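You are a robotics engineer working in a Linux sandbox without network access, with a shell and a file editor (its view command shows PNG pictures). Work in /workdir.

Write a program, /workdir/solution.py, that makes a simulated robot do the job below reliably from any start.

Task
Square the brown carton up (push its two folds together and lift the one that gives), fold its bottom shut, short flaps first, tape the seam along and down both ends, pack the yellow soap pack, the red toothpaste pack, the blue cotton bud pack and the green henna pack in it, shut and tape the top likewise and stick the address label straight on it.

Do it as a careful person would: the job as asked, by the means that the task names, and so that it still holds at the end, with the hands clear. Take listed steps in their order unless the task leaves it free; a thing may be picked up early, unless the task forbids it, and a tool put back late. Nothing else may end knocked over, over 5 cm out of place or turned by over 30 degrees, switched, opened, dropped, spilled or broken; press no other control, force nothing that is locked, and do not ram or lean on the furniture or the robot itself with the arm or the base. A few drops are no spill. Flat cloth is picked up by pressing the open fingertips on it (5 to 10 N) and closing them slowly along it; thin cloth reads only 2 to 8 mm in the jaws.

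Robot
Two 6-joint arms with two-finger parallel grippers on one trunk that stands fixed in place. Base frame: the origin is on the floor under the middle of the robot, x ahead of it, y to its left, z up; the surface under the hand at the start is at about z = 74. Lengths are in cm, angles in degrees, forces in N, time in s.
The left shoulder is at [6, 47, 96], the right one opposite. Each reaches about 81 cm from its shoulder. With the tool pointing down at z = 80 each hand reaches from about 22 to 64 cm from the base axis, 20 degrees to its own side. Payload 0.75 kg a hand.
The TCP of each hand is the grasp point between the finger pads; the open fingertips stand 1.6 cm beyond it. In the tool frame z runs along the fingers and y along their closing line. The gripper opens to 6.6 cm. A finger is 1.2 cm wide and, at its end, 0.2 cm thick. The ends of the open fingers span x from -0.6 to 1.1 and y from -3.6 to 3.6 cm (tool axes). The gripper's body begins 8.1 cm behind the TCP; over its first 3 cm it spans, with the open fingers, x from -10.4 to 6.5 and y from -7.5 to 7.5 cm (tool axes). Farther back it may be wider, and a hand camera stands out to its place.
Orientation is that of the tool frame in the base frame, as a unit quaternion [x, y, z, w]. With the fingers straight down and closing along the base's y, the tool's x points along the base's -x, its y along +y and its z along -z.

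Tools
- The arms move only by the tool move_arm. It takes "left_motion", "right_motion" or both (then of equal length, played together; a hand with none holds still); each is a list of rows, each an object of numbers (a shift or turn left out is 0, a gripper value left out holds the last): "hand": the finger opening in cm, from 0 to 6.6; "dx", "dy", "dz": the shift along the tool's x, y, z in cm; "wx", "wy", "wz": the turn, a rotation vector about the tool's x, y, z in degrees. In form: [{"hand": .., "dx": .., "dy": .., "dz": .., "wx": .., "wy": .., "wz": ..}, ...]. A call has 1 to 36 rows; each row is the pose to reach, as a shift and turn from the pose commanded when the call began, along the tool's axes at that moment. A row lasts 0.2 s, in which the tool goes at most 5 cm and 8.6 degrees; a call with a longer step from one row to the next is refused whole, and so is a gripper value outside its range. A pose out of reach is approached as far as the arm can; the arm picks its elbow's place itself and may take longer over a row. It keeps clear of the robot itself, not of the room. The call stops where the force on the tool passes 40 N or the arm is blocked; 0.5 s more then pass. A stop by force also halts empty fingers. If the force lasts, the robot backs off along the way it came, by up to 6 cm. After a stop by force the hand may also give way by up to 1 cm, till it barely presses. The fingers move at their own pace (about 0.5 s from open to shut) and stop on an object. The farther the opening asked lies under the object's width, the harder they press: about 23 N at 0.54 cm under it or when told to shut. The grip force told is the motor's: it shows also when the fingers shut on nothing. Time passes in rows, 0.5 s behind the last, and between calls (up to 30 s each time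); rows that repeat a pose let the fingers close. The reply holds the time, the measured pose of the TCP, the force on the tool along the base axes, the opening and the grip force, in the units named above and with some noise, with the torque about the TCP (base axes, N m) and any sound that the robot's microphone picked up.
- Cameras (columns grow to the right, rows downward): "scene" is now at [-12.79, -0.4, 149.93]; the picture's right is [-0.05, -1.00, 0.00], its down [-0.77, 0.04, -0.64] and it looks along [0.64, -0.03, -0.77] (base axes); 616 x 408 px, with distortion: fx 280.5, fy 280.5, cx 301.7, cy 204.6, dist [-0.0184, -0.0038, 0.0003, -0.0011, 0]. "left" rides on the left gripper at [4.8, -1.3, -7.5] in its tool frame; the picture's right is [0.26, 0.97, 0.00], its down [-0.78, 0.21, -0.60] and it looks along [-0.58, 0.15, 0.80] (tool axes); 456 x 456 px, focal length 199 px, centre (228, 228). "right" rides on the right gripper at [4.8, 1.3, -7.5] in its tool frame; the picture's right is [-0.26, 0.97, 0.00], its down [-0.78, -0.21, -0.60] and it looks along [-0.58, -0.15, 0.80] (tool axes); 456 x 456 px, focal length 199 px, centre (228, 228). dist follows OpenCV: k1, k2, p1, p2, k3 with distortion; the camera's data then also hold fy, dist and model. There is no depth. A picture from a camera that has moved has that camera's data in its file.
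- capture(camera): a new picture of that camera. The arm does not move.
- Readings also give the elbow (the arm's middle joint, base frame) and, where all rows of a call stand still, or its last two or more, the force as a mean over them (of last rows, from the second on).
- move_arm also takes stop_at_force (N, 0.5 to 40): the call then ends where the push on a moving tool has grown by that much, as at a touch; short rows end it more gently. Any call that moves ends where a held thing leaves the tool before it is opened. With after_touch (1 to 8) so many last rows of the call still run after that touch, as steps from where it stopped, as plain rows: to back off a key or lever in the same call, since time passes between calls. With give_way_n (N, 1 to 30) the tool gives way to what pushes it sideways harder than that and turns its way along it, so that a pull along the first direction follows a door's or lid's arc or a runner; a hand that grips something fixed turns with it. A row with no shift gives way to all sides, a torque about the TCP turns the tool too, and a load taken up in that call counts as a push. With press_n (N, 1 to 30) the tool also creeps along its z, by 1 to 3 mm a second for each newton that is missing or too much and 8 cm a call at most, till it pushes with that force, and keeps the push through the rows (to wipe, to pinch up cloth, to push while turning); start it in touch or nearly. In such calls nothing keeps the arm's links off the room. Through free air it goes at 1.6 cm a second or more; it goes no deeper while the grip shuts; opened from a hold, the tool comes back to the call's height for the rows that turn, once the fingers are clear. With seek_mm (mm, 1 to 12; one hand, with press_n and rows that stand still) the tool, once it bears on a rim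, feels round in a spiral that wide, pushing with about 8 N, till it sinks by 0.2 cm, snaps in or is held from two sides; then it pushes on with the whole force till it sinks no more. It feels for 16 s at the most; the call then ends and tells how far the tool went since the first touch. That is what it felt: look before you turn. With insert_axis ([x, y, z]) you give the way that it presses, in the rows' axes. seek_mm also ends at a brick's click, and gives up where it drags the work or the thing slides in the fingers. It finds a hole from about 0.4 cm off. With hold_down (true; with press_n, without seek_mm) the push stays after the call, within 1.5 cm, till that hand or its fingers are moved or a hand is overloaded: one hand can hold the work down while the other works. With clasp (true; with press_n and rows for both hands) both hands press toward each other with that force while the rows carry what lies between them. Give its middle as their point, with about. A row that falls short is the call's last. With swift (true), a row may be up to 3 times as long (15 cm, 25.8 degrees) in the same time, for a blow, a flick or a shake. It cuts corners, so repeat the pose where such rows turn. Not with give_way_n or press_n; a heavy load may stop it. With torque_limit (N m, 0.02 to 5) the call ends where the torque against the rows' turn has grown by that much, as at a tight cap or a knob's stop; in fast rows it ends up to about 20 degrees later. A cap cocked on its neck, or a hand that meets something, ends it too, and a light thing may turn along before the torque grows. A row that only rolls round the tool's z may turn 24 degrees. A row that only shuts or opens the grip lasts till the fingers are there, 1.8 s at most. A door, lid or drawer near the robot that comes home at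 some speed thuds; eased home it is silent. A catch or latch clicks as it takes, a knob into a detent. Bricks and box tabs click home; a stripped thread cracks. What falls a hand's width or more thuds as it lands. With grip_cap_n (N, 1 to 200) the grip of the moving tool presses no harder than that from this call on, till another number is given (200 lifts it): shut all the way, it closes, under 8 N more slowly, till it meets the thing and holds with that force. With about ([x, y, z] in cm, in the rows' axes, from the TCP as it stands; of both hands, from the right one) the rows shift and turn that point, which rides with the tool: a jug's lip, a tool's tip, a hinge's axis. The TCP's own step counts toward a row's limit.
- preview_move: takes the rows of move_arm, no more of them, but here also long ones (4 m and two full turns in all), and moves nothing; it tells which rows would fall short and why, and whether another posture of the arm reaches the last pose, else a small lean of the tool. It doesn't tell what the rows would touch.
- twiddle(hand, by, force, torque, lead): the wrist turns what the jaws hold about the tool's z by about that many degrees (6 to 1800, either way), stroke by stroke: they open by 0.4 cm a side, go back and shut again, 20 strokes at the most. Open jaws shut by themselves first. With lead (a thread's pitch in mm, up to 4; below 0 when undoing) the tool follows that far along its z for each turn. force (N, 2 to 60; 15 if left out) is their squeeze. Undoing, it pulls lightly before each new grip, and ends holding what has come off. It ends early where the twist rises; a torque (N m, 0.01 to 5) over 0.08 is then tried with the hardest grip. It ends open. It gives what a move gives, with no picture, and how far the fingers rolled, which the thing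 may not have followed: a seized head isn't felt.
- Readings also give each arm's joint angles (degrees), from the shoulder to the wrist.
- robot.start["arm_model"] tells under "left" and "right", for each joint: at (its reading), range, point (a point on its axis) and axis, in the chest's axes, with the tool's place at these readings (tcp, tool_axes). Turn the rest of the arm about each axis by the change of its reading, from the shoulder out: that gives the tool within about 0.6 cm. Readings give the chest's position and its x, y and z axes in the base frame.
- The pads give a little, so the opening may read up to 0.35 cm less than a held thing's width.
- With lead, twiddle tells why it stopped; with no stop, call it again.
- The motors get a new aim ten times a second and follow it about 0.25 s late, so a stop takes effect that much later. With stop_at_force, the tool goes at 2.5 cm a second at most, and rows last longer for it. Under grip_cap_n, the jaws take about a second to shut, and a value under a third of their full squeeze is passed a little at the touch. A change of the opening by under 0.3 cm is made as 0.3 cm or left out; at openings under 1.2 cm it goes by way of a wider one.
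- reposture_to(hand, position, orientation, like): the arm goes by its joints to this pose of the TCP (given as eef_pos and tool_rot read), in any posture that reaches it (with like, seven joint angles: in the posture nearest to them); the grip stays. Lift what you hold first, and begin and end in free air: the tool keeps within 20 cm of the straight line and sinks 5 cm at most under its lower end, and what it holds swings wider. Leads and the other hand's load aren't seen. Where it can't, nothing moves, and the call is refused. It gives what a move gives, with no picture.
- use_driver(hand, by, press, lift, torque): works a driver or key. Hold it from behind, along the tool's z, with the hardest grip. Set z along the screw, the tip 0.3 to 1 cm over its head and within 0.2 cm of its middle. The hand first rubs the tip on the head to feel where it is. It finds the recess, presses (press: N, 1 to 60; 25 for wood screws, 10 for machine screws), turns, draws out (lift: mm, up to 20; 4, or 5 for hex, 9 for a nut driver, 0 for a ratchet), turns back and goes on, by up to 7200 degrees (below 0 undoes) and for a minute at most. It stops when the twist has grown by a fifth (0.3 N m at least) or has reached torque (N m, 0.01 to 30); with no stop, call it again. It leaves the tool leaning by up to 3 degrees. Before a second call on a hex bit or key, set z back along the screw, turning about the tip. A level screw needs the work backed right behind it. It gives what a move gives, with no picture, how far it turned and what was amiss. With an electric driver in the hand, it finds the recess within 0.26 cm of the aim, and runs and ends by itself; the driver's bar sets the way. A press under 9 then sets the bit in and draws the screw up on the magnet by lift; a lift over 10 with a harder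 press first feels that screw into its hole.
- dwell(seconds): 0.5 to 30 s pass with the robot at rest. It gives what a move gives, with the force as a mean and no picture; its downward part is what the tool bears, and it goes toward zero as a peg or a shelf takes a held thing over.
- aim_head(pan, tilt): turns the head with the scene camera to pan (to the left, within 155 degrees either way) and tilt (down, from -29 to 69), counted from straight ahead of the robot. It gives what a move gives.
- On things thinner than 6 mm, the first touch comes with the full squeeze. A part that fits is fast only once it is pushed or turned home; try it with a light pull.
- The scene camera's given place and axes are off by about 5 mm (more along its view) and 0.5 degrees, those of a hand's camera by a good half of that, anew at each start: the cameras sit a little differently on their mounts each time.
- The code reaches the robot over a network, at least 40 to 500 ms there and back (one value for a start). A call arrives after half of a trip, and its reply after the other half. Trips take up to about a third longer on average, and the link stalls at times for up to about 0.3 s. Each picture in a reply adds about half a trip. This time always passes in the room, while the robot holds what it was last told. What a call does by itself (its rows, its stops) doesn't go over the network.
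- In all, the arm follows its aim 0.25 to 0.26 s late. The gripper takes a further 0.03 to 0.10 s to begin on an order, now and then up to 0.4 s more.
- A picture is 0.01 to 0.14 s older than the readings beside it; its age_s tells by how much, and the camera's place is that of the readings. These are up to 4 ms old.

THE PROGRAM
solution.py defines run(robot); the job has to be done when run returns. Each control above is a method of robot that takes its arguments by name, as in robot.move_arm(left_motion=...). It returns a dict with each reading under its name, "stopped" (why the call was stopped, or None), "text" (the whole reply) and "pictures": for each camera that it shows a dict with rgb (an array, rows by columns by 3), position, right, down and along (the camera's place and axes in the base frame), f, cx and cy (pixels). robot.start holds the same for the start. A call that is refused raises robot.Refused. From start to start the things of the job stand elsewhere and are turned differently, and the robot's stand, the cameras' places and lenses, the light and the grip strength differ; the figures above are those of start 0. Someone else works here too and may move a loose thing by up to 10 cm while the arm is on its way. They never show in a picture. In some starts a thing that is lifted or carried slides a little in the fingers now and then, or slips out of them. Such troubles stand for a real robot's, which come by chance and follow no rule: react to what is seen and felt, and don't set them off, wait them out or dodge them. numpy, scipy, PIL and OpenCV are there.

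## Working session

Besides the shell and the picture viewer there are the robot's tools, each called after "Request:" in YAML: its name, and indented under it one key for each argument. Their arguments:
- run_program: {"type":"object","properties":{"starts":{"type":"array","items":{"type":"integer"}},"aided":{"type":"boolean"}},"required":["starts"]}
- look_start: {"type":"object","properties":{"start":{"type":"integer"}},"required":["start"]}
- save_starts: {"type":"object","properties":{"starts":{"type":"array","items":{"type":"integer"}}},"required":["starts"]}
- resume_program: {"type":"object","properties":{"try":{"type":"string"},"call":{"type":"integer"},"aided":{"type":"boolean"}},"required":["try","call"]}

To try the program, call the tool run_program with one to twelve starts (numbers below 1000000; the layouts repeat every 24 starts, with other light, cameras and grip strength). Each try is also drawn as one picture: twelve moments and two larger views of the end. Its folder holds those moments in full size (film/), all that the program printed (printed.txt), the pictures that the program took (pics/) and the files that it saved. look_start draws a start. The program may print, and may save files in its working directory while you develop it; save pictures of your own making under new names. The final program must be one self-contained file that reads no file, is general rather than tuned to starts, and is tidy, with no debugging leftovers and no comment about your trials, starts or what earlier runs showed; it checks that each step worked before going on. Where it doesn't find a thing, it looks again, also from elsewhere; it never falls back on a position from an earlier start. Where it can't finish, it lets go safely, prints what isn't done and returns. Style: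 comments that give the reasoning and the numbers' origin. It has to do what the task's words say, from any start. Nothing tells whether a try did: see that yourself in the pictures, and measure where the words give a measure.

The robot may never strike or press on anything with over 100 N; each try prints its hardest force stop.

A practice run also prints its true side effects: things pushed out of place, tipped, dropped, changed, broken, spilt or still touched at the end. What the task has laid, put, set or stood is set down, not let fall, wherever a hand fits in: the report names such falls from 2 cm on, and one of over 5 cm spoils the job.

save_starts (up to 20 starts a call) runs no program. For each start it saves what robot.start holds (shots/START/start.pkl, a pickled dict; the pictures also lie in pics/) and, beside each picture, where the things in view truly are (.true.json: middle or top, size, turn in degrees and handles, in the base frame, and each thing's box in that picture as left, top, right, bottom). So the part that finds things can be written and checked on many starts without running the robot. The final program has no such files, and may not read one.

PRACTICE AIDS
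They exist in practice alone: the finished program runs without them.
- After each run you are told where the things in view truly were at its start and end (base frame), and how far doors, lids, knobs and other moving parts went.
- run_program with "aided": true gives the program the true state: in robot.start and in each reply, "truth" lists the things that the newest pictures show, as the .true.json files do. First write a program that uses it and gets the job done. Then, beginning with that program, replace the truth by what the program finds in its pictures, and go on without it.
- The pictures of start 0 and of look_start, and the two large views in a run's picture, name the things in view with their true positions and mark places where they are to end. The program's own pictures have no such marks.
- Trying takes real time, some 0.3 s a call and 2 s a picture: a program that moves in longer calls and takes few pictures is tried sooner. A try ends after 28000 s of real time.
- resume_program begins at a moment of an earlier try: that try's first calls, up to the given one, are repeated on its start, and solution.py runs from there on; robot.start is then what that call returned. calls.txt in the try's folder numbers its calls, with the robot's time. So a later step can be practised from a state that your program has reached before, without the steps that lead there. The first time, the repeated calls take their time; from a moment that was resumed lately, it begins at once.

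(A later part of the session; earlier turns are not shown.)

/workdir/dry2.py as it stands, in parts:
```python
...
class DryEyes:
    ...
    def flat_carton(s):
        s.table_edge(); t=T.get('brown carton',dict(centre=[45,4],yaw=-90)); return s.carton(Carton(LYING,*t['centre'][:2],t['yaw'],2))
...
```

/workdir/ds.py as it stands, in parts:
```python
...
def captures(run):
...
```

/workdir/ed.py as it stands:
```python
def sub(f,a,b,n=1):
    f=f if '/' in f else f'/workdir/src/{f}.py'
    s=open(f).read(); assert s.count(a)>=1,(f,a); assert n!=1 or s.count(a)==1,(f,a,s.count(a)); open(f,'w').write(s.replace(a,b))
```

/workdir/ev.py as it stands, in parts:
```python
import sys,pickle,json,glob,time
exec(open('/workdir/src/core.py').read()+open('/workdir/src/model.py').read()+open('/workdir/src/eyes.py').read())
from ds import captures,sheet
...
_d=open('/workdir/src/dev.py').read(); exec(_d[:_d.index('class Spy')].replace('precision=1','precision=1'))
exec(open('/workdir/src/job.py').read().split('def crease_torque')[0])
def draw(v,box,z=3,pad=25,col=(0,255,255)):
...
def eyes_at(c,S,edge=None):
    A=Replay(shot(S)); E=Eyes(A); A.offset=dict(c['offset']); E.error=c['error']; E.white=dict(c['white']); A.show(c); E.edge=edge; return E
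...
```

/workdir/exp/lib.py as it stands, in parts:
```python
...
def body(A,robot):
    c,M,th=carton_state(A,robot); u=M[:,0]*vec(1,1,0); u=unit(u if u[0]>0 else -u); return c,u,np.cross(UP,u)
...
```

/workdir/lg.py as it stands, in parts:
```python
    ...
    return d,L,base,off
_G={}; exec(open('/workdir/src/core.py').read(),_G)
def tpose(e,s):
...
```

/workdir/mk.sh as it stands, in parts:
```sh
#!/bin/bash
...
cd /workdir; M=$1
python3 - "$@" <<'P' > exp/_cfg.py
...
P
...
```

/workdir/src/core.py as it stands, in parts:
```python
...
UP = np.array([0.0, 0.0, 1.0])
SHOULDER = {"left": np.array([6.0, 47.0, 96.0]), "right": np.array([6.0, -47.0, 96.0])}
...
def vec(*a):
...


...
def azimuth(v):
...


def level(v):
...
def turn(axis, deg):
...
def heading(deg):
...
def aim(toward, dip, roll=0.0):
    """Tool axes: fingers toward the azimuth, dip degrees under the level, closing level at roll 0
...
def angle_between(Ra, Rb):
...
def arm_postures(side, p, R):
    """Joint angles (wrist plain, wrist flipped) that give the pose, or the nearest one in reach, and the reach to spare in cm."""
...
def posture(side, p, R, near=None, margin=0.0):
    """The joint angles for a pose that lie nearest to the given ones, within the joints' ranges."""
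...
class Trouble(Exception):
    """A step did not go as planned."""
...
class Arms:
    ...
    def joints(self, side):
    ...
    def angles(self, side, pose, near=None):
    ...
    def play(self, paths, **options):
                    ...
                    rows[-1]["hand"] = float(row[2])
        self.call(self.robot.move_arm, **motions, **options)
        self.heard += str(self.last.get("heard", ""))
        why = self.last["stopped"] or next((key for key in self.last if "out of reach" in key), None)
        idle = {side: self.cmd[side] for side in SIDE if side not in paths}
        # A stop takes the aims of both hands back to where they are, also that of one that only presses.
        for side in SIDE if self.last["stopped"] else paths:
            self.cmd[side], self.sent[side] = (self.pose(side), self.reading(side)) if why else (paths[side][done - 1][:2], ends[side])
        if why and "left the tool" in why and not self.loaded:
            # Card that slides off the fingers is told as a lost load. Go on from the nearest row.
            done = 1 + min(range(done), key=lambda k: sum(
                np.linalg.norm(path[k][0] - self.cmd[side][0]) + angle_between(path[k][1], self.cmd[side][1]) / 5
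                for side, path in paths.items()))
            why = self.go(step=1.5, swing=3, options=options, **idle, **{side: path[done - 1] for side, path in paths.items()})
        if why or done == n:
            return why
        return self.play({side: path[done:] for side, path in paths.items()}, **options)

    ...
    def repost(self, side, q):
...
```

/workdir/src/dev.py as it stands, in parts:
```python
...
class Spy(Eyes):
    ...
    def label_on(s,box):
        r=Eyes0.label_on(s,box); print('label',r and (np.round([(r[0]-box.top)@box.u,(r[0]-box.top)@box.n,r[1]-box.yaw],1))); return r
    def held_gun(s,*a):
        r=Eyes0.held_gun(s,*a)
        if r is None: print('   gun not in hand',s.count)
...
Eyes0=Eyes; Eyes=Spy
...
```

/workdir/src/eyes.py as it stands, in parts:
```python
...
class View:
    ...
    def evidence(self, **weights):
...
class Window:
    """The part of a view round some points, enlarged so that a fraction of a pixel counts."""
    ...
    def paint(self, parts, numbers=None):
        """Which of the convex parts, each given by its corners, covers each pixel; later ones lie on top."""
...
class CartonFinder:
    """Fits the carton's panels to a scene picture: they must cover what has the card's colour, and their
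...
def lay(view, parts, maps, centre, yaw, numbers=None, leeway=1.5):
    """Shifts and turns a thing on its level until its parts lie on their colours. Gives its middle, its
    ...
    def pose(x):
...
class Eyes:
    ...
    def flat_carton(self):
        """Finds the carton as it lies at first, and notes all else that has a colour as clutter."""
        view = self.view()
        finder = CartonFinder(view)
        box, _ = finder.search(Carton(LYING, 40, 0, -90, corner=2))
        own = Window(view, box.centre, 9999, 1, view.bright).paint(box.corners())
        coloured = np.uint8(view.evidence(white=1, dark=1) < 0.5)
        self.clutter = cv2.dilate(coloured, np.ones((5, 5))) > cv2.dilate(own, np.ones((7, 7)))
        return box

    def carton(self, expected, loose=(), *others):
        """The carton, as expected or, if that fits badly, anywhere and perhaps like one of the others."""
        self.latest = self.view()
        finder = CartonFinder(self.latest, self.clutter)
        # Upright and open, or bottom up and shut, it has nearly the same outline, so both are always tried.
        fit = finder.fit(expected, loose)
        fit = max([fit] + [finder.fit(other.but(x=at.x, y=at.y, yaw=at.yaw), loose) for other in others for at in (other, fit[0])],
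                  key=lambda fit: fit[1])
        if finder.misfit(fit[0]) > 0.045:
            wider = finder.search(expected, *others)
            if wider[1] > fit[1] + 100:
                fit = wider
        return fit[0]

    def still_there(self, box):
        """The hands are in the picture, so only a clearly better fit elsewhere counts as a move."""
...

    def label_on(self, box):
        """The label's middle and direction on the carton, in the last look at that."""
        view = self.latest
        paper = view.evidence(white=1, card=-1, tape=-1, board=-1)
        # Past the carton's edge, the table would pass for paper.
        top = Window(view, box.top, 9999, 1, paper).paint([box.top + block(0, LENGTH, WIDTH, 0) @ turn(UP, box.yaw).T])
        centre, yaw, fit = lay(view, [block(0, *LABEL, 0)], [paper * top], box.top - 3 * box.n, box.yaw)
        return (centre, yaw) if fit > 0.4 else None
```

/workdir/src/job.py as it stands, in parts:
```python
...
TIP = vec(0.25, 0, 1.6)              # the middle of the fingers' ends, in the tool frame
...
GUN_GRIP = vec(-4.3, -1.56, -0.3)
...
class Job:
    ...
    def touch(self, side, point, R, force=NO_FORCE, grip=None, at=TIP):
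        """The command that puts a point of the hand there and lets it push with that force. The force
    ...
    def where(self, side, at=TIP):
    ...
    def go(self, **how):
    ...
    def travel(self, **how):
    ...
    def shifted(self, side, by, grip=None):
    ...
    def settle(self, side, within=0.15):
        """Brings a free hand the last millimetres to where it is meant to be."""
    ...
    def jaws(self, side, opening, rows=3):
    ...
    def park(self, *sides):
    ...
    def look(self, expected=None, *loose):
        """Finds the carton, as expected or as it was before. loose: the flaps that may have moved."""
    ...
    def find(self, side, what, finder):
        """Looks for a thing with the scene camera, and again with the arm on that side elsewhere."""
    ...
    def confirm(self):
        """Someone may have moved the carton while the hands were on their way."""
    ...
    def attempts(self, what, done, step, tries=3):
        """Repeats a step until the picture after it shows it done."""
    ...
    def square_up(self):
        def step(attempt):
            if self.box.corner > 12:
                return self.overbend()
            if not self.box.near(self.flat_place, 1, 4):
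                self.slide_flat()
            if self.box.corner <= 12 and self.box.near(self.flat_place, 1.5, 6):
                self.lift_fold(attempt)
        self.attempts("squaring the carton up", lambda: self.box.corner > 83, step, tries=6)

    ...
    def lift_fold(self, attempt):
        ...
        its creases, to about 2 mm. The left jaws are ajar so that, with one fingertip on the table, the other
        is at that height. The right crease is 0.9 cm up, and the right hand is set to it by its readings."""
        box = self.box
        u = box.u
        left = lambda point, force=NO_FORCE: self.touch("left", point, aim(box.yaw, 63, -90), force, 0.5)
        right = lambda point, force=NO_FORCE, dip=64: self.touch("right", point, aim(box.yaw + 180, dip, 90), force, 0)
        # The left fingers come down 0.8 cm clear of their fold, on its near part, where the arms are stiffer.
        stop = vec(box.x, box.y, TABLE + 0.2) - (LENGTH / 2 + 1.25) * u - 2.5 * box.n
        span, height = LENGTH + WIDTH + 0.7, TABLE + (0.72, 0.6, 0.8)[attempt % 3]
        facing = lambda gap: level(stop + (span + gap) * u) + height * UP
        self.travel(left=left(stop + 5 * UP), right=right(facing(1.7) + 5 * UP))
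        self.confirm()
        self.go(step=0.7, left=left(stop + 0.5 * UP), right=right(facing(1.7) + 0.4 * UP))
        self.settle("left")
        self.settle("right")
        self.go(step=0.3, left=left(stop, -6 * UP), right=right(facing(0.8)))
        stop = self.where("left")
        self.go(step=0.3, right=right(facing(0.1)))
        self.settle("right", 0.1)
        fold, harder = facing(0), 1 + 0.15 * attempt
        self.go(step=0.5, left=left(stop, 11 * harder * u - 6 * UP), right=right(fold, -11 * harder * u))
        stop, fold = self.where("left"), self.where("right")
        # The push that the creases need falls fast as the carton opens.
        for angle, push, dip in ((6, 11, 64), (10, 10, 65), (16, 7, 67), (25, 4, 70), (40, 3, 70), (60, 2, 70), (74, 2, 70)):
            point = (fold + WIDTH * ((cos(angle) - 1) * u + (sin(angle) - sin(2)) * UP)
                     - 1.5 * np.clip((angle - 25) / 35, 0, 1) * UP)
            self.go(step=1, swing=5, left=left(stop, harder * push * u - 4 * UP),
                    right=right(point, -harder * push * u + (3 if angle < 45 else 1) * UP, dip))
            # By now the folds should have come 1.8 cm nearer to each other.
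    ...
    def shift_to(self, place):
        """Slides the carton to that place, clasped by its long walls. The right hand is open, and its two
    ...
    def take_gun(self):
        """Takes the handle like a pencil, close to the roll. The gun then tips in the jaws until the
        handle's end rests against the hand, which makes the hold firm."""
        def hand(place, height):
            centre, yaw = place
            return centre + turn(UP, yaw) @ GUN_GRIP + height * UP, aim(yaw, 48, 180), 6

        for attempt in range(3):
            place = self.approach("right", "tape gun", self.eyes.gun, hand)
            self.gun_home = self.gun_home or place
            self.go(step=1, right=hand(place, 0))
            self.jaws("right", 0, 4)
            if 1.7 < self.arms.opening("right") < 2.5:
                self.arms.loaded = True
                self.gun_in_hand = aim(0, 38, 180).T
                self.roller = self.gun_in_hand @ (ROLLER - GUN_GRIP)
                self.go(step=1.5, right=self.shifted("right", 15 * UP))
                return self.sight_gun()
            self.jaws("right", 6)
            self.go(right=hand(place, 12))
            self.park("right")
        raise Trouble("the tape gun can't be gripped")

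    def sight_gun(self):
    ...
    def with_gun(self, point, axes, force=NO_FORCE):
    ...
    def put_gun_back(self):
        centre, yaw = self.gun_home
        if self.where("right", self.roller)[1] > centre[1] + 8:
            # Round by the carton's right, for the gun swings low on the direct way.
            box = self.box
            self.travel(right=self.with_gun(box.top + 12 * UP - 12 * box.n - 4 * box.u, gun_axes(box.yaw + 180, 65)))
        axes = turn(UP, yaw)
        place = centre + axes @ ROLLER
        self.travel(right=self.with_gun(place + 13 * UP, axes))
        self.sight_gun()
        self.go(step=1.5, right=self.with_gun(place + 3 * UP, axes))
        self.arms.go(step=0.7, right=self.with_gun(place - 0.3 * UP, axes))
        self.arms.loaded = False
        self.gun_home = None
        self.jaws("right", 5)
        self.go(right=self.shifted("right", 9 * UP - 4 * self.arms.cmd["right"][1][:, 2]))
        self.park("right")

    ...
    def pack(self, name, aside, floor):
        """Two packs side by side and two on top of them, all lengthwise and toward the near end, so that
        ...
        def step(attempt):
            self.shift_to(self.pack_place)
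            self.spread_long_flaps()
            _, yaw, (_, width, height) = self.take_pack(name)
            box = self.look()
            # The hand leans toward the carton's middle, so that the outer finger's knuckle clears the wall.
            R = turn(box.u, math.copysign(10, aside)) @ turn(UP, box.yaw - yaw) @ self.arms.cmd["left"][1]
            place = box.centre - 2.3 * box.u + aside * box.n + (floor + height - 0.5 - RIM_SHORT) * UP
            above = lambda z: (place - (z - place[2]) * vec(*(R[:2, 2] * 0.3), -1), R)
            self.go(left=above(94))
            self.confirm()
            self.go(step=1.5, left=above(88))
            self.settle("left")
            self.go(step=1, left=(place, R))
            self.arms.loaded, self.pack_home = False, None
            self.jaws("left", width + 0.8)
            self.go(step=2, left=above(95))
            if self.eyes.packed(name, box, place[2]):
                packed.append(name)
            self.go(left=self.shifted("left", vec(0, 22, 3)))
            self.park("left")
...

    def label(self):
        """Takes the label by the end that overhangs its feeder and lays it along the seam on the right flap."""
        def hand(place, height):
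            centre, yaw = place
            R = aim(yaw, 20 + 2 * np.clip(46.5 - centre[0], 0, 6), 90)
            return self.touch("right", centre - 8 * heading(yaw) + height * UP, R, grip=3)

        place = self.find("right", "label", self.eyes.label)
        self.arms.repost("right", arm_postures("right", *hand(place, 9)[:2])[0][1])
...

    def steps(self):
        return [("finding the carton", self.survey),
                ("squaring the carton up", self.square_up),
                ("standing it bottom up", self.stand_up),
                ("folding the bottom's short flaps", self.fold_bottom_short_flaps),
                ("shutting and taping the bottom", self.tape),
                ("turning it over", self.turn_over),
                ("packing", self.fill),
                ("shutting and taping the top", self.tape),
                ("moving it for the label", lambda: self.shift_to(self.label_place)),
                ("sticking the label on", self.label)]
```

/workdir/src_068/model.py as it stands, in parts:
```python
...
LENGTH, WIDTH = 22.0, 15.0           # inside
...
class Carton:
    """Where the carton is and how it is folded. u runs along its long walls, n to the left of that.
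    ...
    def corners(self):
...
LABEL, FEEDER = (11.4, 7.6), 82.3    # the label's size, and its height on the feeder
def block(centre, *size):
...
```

```bash
cd /workdir && python3 - <<'P'
from ed import sub
s=open('src/core.py').read()
a=s.index('        if why and "left the tool" in why'); b=s.index('        if why or done == n:')
s=s[:a]+'''        # Card that slides off the fingers is told as a lost load, and rows can't lead through a straight wrist.
        slid, straight = "left the tool" in str(why) and not self.loaded, "this posture" in str(self.last.get(why))
        if slid or straight:
            done = 1 + min(range(done), key=lambda k: sum(
                np.linalg.norm(path[k][0] - self.cmd[side][0]) + angle_between(path[k][1], self.cmd[side][1]) / 5
                for side, path in paths.items()))
            if straight:
                side = why.split()[0]
                done = next((k + 1 for k in range(done, n) if abs(self.angles(side, paths[side][k])[4]) > 10), n)
                self.repost(side, posture(side, *paths[side][done - 1][:2], near=self.joints(side)))
            why = self.go(step=1.5, swing=3, options=options, **idle, **{side: path[done - 1] for side, path in paths.items()})
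'''+s[b:]
open('src/core.py','w').write(s)
sub('job','''TABLE + (0.72, 0.6, 0.8)[attempt % 3]''','''TABLE + (0.8, 0.92, 0.7)[attempt % 3]''')
sub('job','''        self.go(step=0.7, left=left(stop + 0.5 * UP), right=right(facing(1.7) + 0.4 * UP))
        self.settle("left")
        self.settle("right")
        self.go(step=0.3, left=left(stop, -6 * UP), right=right(facing(0.8)))
        stop = self.where("left")
        self.go(step=0.3, right=right(facing(0.1)))
        self.settle("right", 0.1)
        fold, harder = facing(0), 1 + 0.15 * attempt
''','''        self.go(step=0.7, left=left(stop + 0.5 * UP), right=right(facing(1.7) + 0.3 * UP))
        self.settle("left")
        self.go(step=0.3, left=left(stop, -6 * UP), right=right(facing(1.4)))
        stop, error = self.where("left"), 0
        for gap in (1.2, 1, 0.8, 0.4, 0.1):
            error += 0.8 * (self.where("right")[2] - height)
            self.go(step=0.3, right=right(facing(gap) - error * UP))
        fold, harder = facing(0) - error * UP, min(1.1 + 0.1 * attempt, 1.45)
''')
sub('job','step, tries=6)','step, tries=9)')
sub('job','''                self.go(step=1.5, right=self.shifted("right", 15 * UP))
''','''                self.go(step=1.5, right=self.shifted("right", 4 * UP))
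                self.travel(right=self.shifted("right", 11 * UP))
''')
sub('job','''        self.sight_gun()
        self.go(step=1.5, right=self.with_gun(place + 3 * UP, axes))
''','''        self.sight_gun()
        # Nearer than 35 cm, the hand's cameras would meet the robot's own body.
        place[0] += max(0, 35.2 - self.with_gun(place, axes)[0][0])
        self.go(step=1.5, right=[self.with_gun(place + up * UP, axes) for up in (11, 3)])
''')
sub('job','''            self.go(left=above(94))
''','''            # In between the short flaps, which reach as high as the hand can carry the pack.
            self.go(left=[(level(box.centre - box.u + 14 * box.n) + 95.5 * UP, R), above(94)])
''')
s=open('src/job.py').read()
a=s.index('    def label(self):'); b=s.index('    def steps(self):')
s=s[:a]+'''    def take_label(self):
        """Pinches the end that overhangs the feeder, and peels the label off upward."""
        def hand(before, height, grip):
            point = centre - before * heading(yaw) + height * UP
            # Close to the shoulder, the wrist clears the robot's body only if the hand is steeper.
            return self.touch("right", point, aim(yaw, np.clip(20 + 2.4 * (39.5 - point[0]), 20, 44), 90), grip=grip)

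        centre, yaw = self.find("right", "label", self.eyes.label)
        self.arms.repost("right", arm_postures("right", *hand(8, 9, 6.6)[:2])[0][1])
        self.go(hold=2, right=hand(8, 8, 6.6))
        # The hand's camera tells the place better, the scene camera the direction.
        close = self.eyes.label((centre, yaw))
        if not close or math.dist(close[0], centre) > 2.2:
            raise Trouble("the label is not where it was seen")
        centre = close[0]
        self.go(right=hand(8, 0, 3))
        self.settle("right")
        self.go(step=1, right=hand(4, 0, 3))
        self.jaws("right", 0, 4)
        self.go(step=0.7, right=[hand(4 + back, up, 0) for back, up in ((1, 2), (2.5, 5), (3, 9))])

    def label(self):
        """Lays the label along the seam on the right flap. It hangs from the fingers at 30 degrees, so its
        far end touches first, and the left hand holds that end while the right one lets go."""
        def step(attempt):
            self.shift_to(self.label_place)
            self.take_label()
            box = self.box
            place = box.top - 3.1 * box.n - 3.6 * box.u
            hand = lambda up, yaw=box.yaw: self.touch("right", place + up * (UP + 0.13 * box.u), aim(yaw, 14, 90))
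            self.go(step=2, right=[(vec(42, -35, 98), self.arms.cmd["right"][1]), hand(9)])
            self.confirm()
            askew = self.eyes.held_label(self.where("right"), box)
            if askew is None:
                raise Trouble("the label is not in the hand")
            # That picture tells the label's direction to about 4 degrees only.
            self.go(step=0.7, right=[hand(up, box.yaw - askew * (abs(askew) > 7)) for up in (5, 0.7)])
            dab = lambda along, aside, lift, force=0: self.touch("left", box.top + along * box.u + aside * box.n + lift * UP,
                                                                 aim(box.yaw - 60, 45), -force * UP, 0)
            self.travel(left=dab(4.5, -2.3, 6))
            self.go(step=1, left=dab(4.5, -2.3, 0, 6))
            self.jaws("right", 1)
            # The label's glue holds the lower finger until it has drawn back by 4 cm.
            self.go(step=0.7, right=[self.shifted("right", -4.5 * box.u), self.shifted("right", -7 * box.u + 5 * UP)])
            self.go(right=[self.shifted("right", 10 * UP), self.shifted("right", 10 * UP + vec(12, -28, 0))])
            self.go(step=1, left=dab(4.5, -2.3, 3))
            for along in (2, -1, -4):
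                self.go(step=1.5, left=[dab(along, -3.2, 2.5), dab(along, -3.2, 0, 5), dab(along, -3.2, 2.5)])
            self.go(left=self.shifted("left", 8 * UP))
            self.park("left")
            self.look()
        self.attempts("sticking the label on", lambda: self.eyes.label_on(self.box), step)
        if abs(self.eyes.label_on(self.box)[1] - self.box.yaw) > 7:
            raise Trouble("the label is not straight")

'''+s[b:]
s=s.replace('''                ("moving it for the label", lambda: self.shift_to(self.label_place)),
''','')
open('src/job.py','w').write(s)
s=open('src/eyes.py').read()
a=s.index('    def label_on(self, box):')
s=s[:a]+'''    def paper_over(self, box):
        """Where the last picture of the carton shows paper before its top; past its edge the table would pass for that."""
        view = self.latest
        paper = view.evidence(white=1, card=-1, tape=-1, board=-1) * (view.bright > 0.3)
        return paper * Window(view, box.top, 9999, 1, paper).paint([box.top + block(0, LENGTH, WIDTH, 0) @ turn(UP, box.yaw).T])

    def held_label(self, tip, box):
        """By how many degrees the label that hangs from that fingertip is askew to the carton under it."""
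        hanging = block(0, *LABEL, 0) @ turn([0, 1, 0], 30).T
        _, yaw, fit = lay(self.latest, [hanging], [self.paper_over(box)], tip + 3.8 * box.u - 2.2 * UP, box.yaw, leeway=0.7)
        return yaw - box.yaw if fit > 0.3 else None

    def label_on(self, box):
        """The label's middle and direction on the carton."""
        centre, yaw, fit = lay(self.latest, [block(0, *LABEL, 0)], [self.paper_over(box)], box.top - 3 * box.n, box.yaw)
        return (centre, yaw) if fit > 0.4 else None
'''
s=s.replace('''        view = self.view()
        finder = CartonFinder(view, self.clutter, dark=0)
        found, _ = finder.fit(box, rough=True)
        window = Window(view, box.corners(), 60, 1, finder.card)''','''        self.latest = self.view()
        finder = CartonFinder(self.latest, self.clutter, dark=0)
        found, _ = finder.fit(box, rough=True)
        window = Window(self.latest, box.corners(), 60, 1, finder.card)''')
open('src/eyes.py','w').write(s)
P
grep -n "latest" src/*.py | cut -c1-140; sed -n 1,80p dry2.py
```

```text
src/dev.py:79:            v=s.latest; w=np.array([box.top-(LENGTH/2+CARD)*box.u-d*UP for d in np.arange(0.5,7,.5)])
src/dev.py:134:                    S['eyes']={k:v for k,v in job.eyes.__dict__.items() if k not in ('arms','latest')}
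src/eyes.py:356:        self.latest = self.view()
src/eyes.py:357:        finder = CartonFinder(self.latest, self.clutter)
src/eyes.py:370:        self.latest = self.view()
src/eyes.py:371:        finder = CartonFinder(self.latest, self.clutter, dark=0)
src/eyes.py:373:        window = Window(self.latest, box.corners(), 60, 1, finder.card)
src/eyes.py:381:        return all(sample(self.latest.evidence(tape=1, yellow=1), self.latest.pixels(np.array(points)[:, None] + across)).me
src/eyes.py:467:        view = self.latest
src/eyes.py:474:        _, yaw, fit = lay(self.latest, [hanging], [self.paper_over(box)], tip + 3.8 * box.u - 2.2 * UP, box.yaw, leeway=0.7)
src/eyes.py:479:        centre, yaw, fit = lay(self.latest, [block(0, *LABEL, 0)], [self.paper_over(box)], box.top - 3 * box.n, box.yaw)
#!/usr/bin/env python3
"""dry2.py START [first last] : whole job on a kinematic stand-in; reports reach, joint margins, near misses"""
import sys,pickle,glob,json,numpy as np,math,linecache
from scipy.spatial.transform import Rotation as Rot
from dry import hand_points
G={}; exec(compile(open('/workdir/solution.py').read(),'solution.py','exec'),G); G['FAKE']=True
globals().update({k:G[k] for k in 'vec Carton LYING INVERTED UPRIGHT turn UP aim ROLLER arm_postures JOINT_LO JOINT_HI angle_between FULL PACKS wrap heading'.split()})
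S=int(sys.argv[1]); T={}
for f in glob.glob(f'/workdir/shots/{S}/pics/*.true.json'):
    d=json.load(open(f)); d=d if isinstance(d,list) else d.get('things',d)
    for t in d: T[t['name']]=t
lab=T['address label']; gy=lab['yaw']+90
GUN=(vec(*lab['centre'])+turn(UP,gy)@vec(-3.2,13.8,-4.6),gy)
OFF,H=vec(12.5,3.5,14.2),aim(0,38,180).T
GP=np.array([(3.6+5.3*G['cos'](a),1+5.3*G['sin'](a),z) for a in range(0,360,20) for z in (-2.9,2.9)]+[(x,y,z) for x in (-15,-11,-7) for y in (-2.9,-.7) for z in (-1.5,1.5)]+[(x,y,z) for x in (4,7,10,13) for y in (-4.6,-3,-0.7) for z in (-2.9,2.9)])
class DryEyes:
    def __init__(s,arms): G['Eyes0'].__init__(s,arms)
    def table_edge(s):
        b=T.get('beige parts board',dict(centre=[48.8,25.8],yaw=90)); e=b['centre'][0]-(21.5 if abs(b['yaw'])>45 else 12)
        F.boxes['leaflet']=(vec(e+49,3,88),(3,20,15),turn([0,1,0],17)); s.edge=e; return e
    def flat_carton(s):
        s.table_edge(); t=T.get('brown carton',dict(centre=[45,4],yaw=-90)); return s.carton(Carton(LYING,*t['centre'][:2],t['yaw'],2))
    def carton(s,b,*a): F.box=b; return b
    def gun(s,near=None): return GUN
    def held_gun(s,*a): F.carry=OFF+(GP-ROLLER)@H.T; return OFF,H
    def pack(s,n,near=None):
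        t=T[FULL[n]]; F.width=PACKS[n][1]
        if near: F.boxes.pop(n[:4],0)
        return vec(*t['centre']),wrap(t['yaw']+30,180)-30,PACKS[n][:3]
    def taped(s,b): return min(b.flaps)>85
    def label_on(s,b): return b.top,b.yaw
    def label(s,near=None): return vec(*lab['centre']),gy
    def __getattr__(s,n):
        if n=='KEEP' or n.startswith('__'): raise AttributeError
        return lambda *a,**k: True
class Fake:
    class Refused(Exception): pass
    def __init__(s):
        s.start=pickle.load(open(f'/workdir/shots/{S}/start.pkl','rb')); s.t=0; s.box=None; s.carry=None; s.width=0
        s.cmd={k:(vec(*s.start[k+'_eef_pos']),Rot.from_quat(s.start[k+'_tool_rot']).as_matrix()) for k in('left','right')}
        s.q={k:np.delete(np.array(s.start[k+'_joint angles']),2) for k in s.cmd}; s.g={k:6.6 for k in s.cmd}
        I=np.eye(3); R=turn(UP,gy)
        s.boxes=dict(table=(vec(0,0,64),(200,200,10),I),platform=(vec(0,0,73),(17,60,10),I),roll=(GUN[0]+R@vec(3.6,1,0),(5,5,2.9),R),handle=(GUN[0]+R@vec(-9,-1.8,0),(6.5,1.2,1.5),R),feeder=(vec(*lab['centre'])+R@vec(3,0,-4),(5.5,5,4),R))
        for n,f in FULL.items(): t=T[f]; s.boxes[n[:4]]=(vec(*t['centre']),np.array(t['size'])/2,turn(UP,t['yaw']))
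    def reply(s):
        r=dict(stopped=None,t=s.t)
        for k,(p,R) in s.cmd.items():
            r[k+'_eef_pos']=list(p); r[k+'_tool_rot']=list(Rot.from_matrix(R).as_quat()); r[k+'_joint angles']=list(np.insert(s.q[k],2,0)); r[k+'_opening']=max(s.g[k],s.width if k=='left' else 2.1)
        r['heard']='rip snap'
        return r
    def dwell(s,seconds): return s.reply()
    def aim_head(s,**k): return s.reply()
    def reposture_to(s,hand,position,orientation,like):
        q=np.delete(np.array(like),2); print(f'      repost {hand} dq={np.round(q-s.q[hand])} {s.at()[0]}')
        s.cmd[hand]=(np.array(position),Rot.from_quat(orientation).as_matrix()); s.q[hand]=q; s.t+=3; return s.reply()
    def at(s):
        fr=sys._getframe(2); st=[]
        while fr: st.append((fr.f_code.co_name,fr.f_lineno)); fr=fr.f_back
        free=any(n=='travel' for n,_ in st); n,l=next((n,l) for n,l in st if n not in('g','play','go','travel','repost','park','settle','move_arm','reposture_to','call'))
        return f"{n}:{l-OFFSET}{'T' if free else ''}",free
    def move_arm(s,**kw):
        out=[]; clouds={}; where,free=s.at()
        n=max(len(v) for k,v in kw.items() if k.endswith('_motion')); s.t+=0.2*n+1
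        boxes=dict(s.boxes); pan=s.box.panels() if s.box else []
        for k in s.cmd:
            rows=kw.get(k+'_motion'); p0,R0=s.cmd[k]
            HP=lambda: np.r_[hand_points(s.g[k]),s.carry if k=='right' and s.carry is not None else np.zeros((0,3))]
            if not rows: clouds[k]=[p0+HP()@R0.T]*n; continue
            spare=99; marg=999; pitch=999; jump=0; low={}; clouds[k]=[]; pp,RR=p0,R0
            for r in rows:
                p=p0+R0@np.array([r.get(a,0) for a in('dx','dy','dz')]); R=R0@Rot.from_rotvec([r.get(a,0) for a in('wx','wy','wz')],degrees=True).as_matrix()
                if max(np.linalg.norm(p-pp)/5,angle_between(R,RR)/8.6)>(3 if kw.get('swift') else 1): out.append('STEP TOO LONG')
                pp,RR=p,R; s.g[k]=r.get('hand',s.g[k])
                if k=='right' and s.g[k]>4: s.carry=None
                both,sp=arm_postures(k,p,R); q=min(both,key=lambda q:np.abs(q-s.q[k]).sum())
                spare=min(spare,sp); m=np.minimum(q-JOINT_LO,JOINT_HI-q)
                if m.min()<marg: marg=m.min(); mj=m.argmin()+1
                pitch=min(pitch,abs(q[4])); jump=max(jump,np.abs(q-s.q[k]).max()); s.q[k]=q
                P=p+HP()@R.T; clouds[k].append(P); Q=P if free else P[16:]
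                for nm,(c,h,M) in boxes.items():
```

```bash
cd /workdir && python3 - <<'P'
from ed import sub
sub('job','''            self.shift_to(self.label_place)
            self.take_label()
            box = self.box
''','''            nonlocal held
            on_the_way = vec(42, -35, 98), aim(0, 20, 90)
            if held:
                self.arms.repost("right", arm_postures("right", *on_the_way)[0][1])
            else:
                self.shift_to(self.label_place)
                self.take_label()
            box, held = self.box, True
''')
sub('job','right=[(vec(42, -35, 98), self.arms.cmd["right"][1]), hand(9)]','right=[on_the_way, hand(9)]')
sub('job','''            if askew is None:
                raise''','''            held = askew is not None
            if not held:
                raise''')
sub('job','''            self.jaws("right", 1)
''','''            self.jaws("right", 1)
            held = False
''')
sub('job','''        self.attempts("sticking the label on"''','''        held = False
        self.attempts("sticking the label on"''')
sub('./dry2.py','''    def label_on(s,b): return b.top,b.yaw
''','''    def label_on(s,b): return (b.top,b.yaw) if getattr(s,'n',0) is 1 else None
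    def held_label(s,*a): s.n=1; return 0
''')
sub('dev',"""r=Eyes0.label_on(s,box); print('label',r and (np.round([(r[0]-box.top)@box.u,(r[0]-box.top)@box.n,r[1]-box.yaw],1))); return r""",
"""r=Eyes0.label_on(s,box)
        if r and not hasattr(s,'told'): s.told=1; print('label',np.round([(r[0]-box.top)@box.u,(r[0]-box.top)@box.n,r[1]-box.yaw],1))
        return r""")
P
cat > exp/a6.py <<'P'
exec(open('/workdir/ev.py').read())
for run,S in (('71_9',9),('71_5',5),('71_12',12),('71_16',16),('69_8',8),('69_4',4),('69_7',7)):
    C=captures(run)
    for c in C:
        if c['who']=='flat_carton': E=eyes_at(c,S); E.flat_carton(); clut=E.clutter
        if c['who']=='carton': lc=c
        if c['who']=='label' and c['stack'].count('label')==1 and c['cam']=='scene':
            E=eyes_at(lc,S); E.clutter=clut; box=E.carton(Carton(*lc['expected'])); n=E.label_on(box)
            E=eyes_at(c,S); E.clutter=clut; p,R=E.arms.pose('right')
            print(run,n,E.still_there(box),E.held_label(p+R@TIP,box),box.yaw)
P
python3 exp/a6.py; ./mk.sh see; for s in 0 13; do python3 -W ignore dry2.py $s 2>&1 | grep -E "label|put_gun|take_gun|step:7[5-9]|FAIL|DONE|rror" | head -24; done
```

```text
71_9 None True 5.1467124301857625 0.34138601304381166
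71_5 None True 1.4469005796512842 -1.306178473849155
71_12 None True 3.4056452734831444 -0.38753050091034047
71_16 None True 8.018610209449989 -1.8429462694173229
69_8 None True 5.65507365437848 -0.6421452132509206
69_4 None True -0.14306964708193015 -0.7751146346354452
69_7 None True 17.54957679701266 0.3349207256912842
   take_gun:523 r platform=0.4
   take_gun:529 r platform=0.1 handle=-0.4
   take_gun:530T r platform=1.6 roll=1.5 handle=1.6
   put_gun_back:564 r platform=0.5
   put_gun_back:565 r table=-0.1
   put_gun_back:569 r platform=-1.2 handle=0.5
   step:755 l sp1.8
   step:762 l sp1.5
   step:755 l sp1.9
   step:762 l sp1.6
   take_gun:523 r platform=0.4
   take_gun:529 r platform=0.1 handle=-0.4
   take_gun:530T r platform=1.6 roll=1.5 handle=1.6
   put_gun_back:564 r platform=0.5
   put_gun_back:565 r table=-0.1
   put_gun_back:569 r platform=-1.2 handle=0.5
      repost right dq=[ -0. -15.  51.  27. -68.  64.] take_label:785
   take_label:792 r m5(j3)
   take_label:793 r m5(j3)
   take_label:796 r m7(j3)
DONE
   take_gun:523 r m2(j4)
   take_gun:529 r m4(j4) handle=-0.3
   take_gun:530T r roll=1.3 handle=1.3
      repost right dq=[  0.  -9.  -1.  55.  -5. -55.] take_gun:530T
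   put_gun_back:564 r m3(j4)
   put_gun_back:565 r m2(j4) table=-0.1
   put_gun_back:569 r m3(j4) handle=0.7
   step:755 l sp1.8
   step:762 l sp1.5
   step:755 l sp1.9
   step:762 l sp1.6
   take_gun:523 r m2(j4)
   take_gun:529 r m4(j4) handle=-0.3
   take_gun:530T r roll=1.3 handle=1.3
      repost right dq=[  0.  -9.  -1.  55.  -5. -55.] take_gun:530T
   put_gun_back:564 r m3(j4)
   put_gun_back:565 r m2(j4) table=-0.1
   put_gun_back:569 r m3(j4) handle=0.7
      repost right dq=[ -26.   18.   41.  -46. -110.  106.] take_label:785
DONE
```

```bash
cd /workdir && python3 - <<'P'
from ed import sub
sub('job','''        def hand(place, height):
            centre, yaw = place
            return centre + turn(UP, yaw) @ GUN_GRIP + height * UP, aim(yaw, 48, 180), 6
''','''        def gripped(centre, yaw):
            """Pointing straight away from its shoulder, the upturned wrist would be at its stop. The hand
            keeps to the right of that line, and the jaws turn the gun with them."""
            grip = centre + turn(UP, yaw) @ GUN_GRIP
            yaw = np.clip(azimuth(grip - SHOULDER["right"]) - 4.5, yaw - 20, yaw)
            return grip - turn(UP, yaw) @ GUN_GRIP, yaw

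        def hand(place, height):
            centre, yaw = gripped(*place)
            return centre + turn(UP, yaw) @ GUN_GRIP + height * UP, aim(yaw, 48, 180), 6
''')
sub('job','self.gun_home = self.gun_home or place','self.gun_home = self.gun_home or gripped(*place)')
sub('job','''            askew = self.eyes.held_label(self.where("right"), box)
            held = askew is not None
''','''            held = self.eyes.held_label(self.where("right"), box)
''')
sub('job','''            # That picture tells the label's direction to about 4 degrees only.
            self.go(step=0.7, right=[hand(up, box.yaw - askew * (abs(askew) > 7)) for up in (5, 0.7)])
''','''            self.go(step=0.7, right=hand(0.7))
''')
sub('job','''hand = lambda up, yaw=box.yaw: self.touch("right", place + up * (UP + 0.13 * box.u), aim(yaw, 14, 90))''','''hand = lambda up: self.touch("right", place + up * (UP + 0.13 * box.u), aim(box.yaw, 14, 90))''')
sub('job','''            self.go(right=self.shifted("right", 9 * UP - 4''','''XX''',0) if 0 else None
sub('job','''self.shifted("right", 9 * UP - 4 * self.arms.cmd["right"][1][:, 2])''','''self.shifted("right", 11 * UP)''')
sub('eyes','''        """By how many degrees the label that hangs from that fingertip is askew to the carton under it."""
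        hanging = block(0, *LABEL, 0) @ turn([0, 1, 0], 30).T
        _, yaw, fit = lay(self.latest, [hanging], [self.paper_over(box)], tip + 3.8 * box.u - 2.2 * UP, box.yaw, leeway=0.7)
        return yaw - box.yaw if fit > 0.3 else None
''','''        """Whether the label hangs from that fingertip over the carton."""
        hanging = block(0, *LABEL, 0) @ turn([0, 1, 0], 30).T
        return lay(self.latest, [hanging], [self.paper_over(box)], tip + 3.8 * box.u - 2.2 * UP, box.yaw, leeway=0.7)[2] > 0.3
''')
sub('./dry2.py','s.n=1; return 0','s.n=1; return True')
P
./mk.sh see; for s in 0 13; do python3 -W ignore dry2.py $s 2>&1 | grep -E "label|put_gun|take_gun|FAIL|DONE|rror" | awk '!s[$0]++' | head -14; done
```

```text
   take_gun:530 r platform=0.4
   take_gun:536 r platform=0.1 handle=-0.4
   take_gun:537T r platform=1.6 roll=1.5 handle=1.6
   put_gun_back:571 r platform=0.5
   put_gun_back:572 r table=-0.1
   put_gun_back:576 r platform=0.5 handle=0.6
      repost right dq=[ -0. -15.  51.  27. -68.  64.] take_label:792
   take_label:799 r m5(j3)
   take_label:800 r m5(j3)
   take_label:803 r m7(j3)
DONE
   take_gun:530 r m4(j4)
   take_gun:536 r m6(j4) handle=-0.3
   take_gun:537T r roll=1.3 handle=1.4
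      repost right dq=[  0.  -7.  -1.  45.  -4. -45.] take_gun:537T
   put_gun_back:571 r m5(j4)
   put_gun_back:572 r m4(j4) table=-0.1
   put_gun_back:576 r m5(j4) handle=0.6
      repost right dq=[ -26.   18.   41.  -46. -110.  106.] take_label:792
DONE
```

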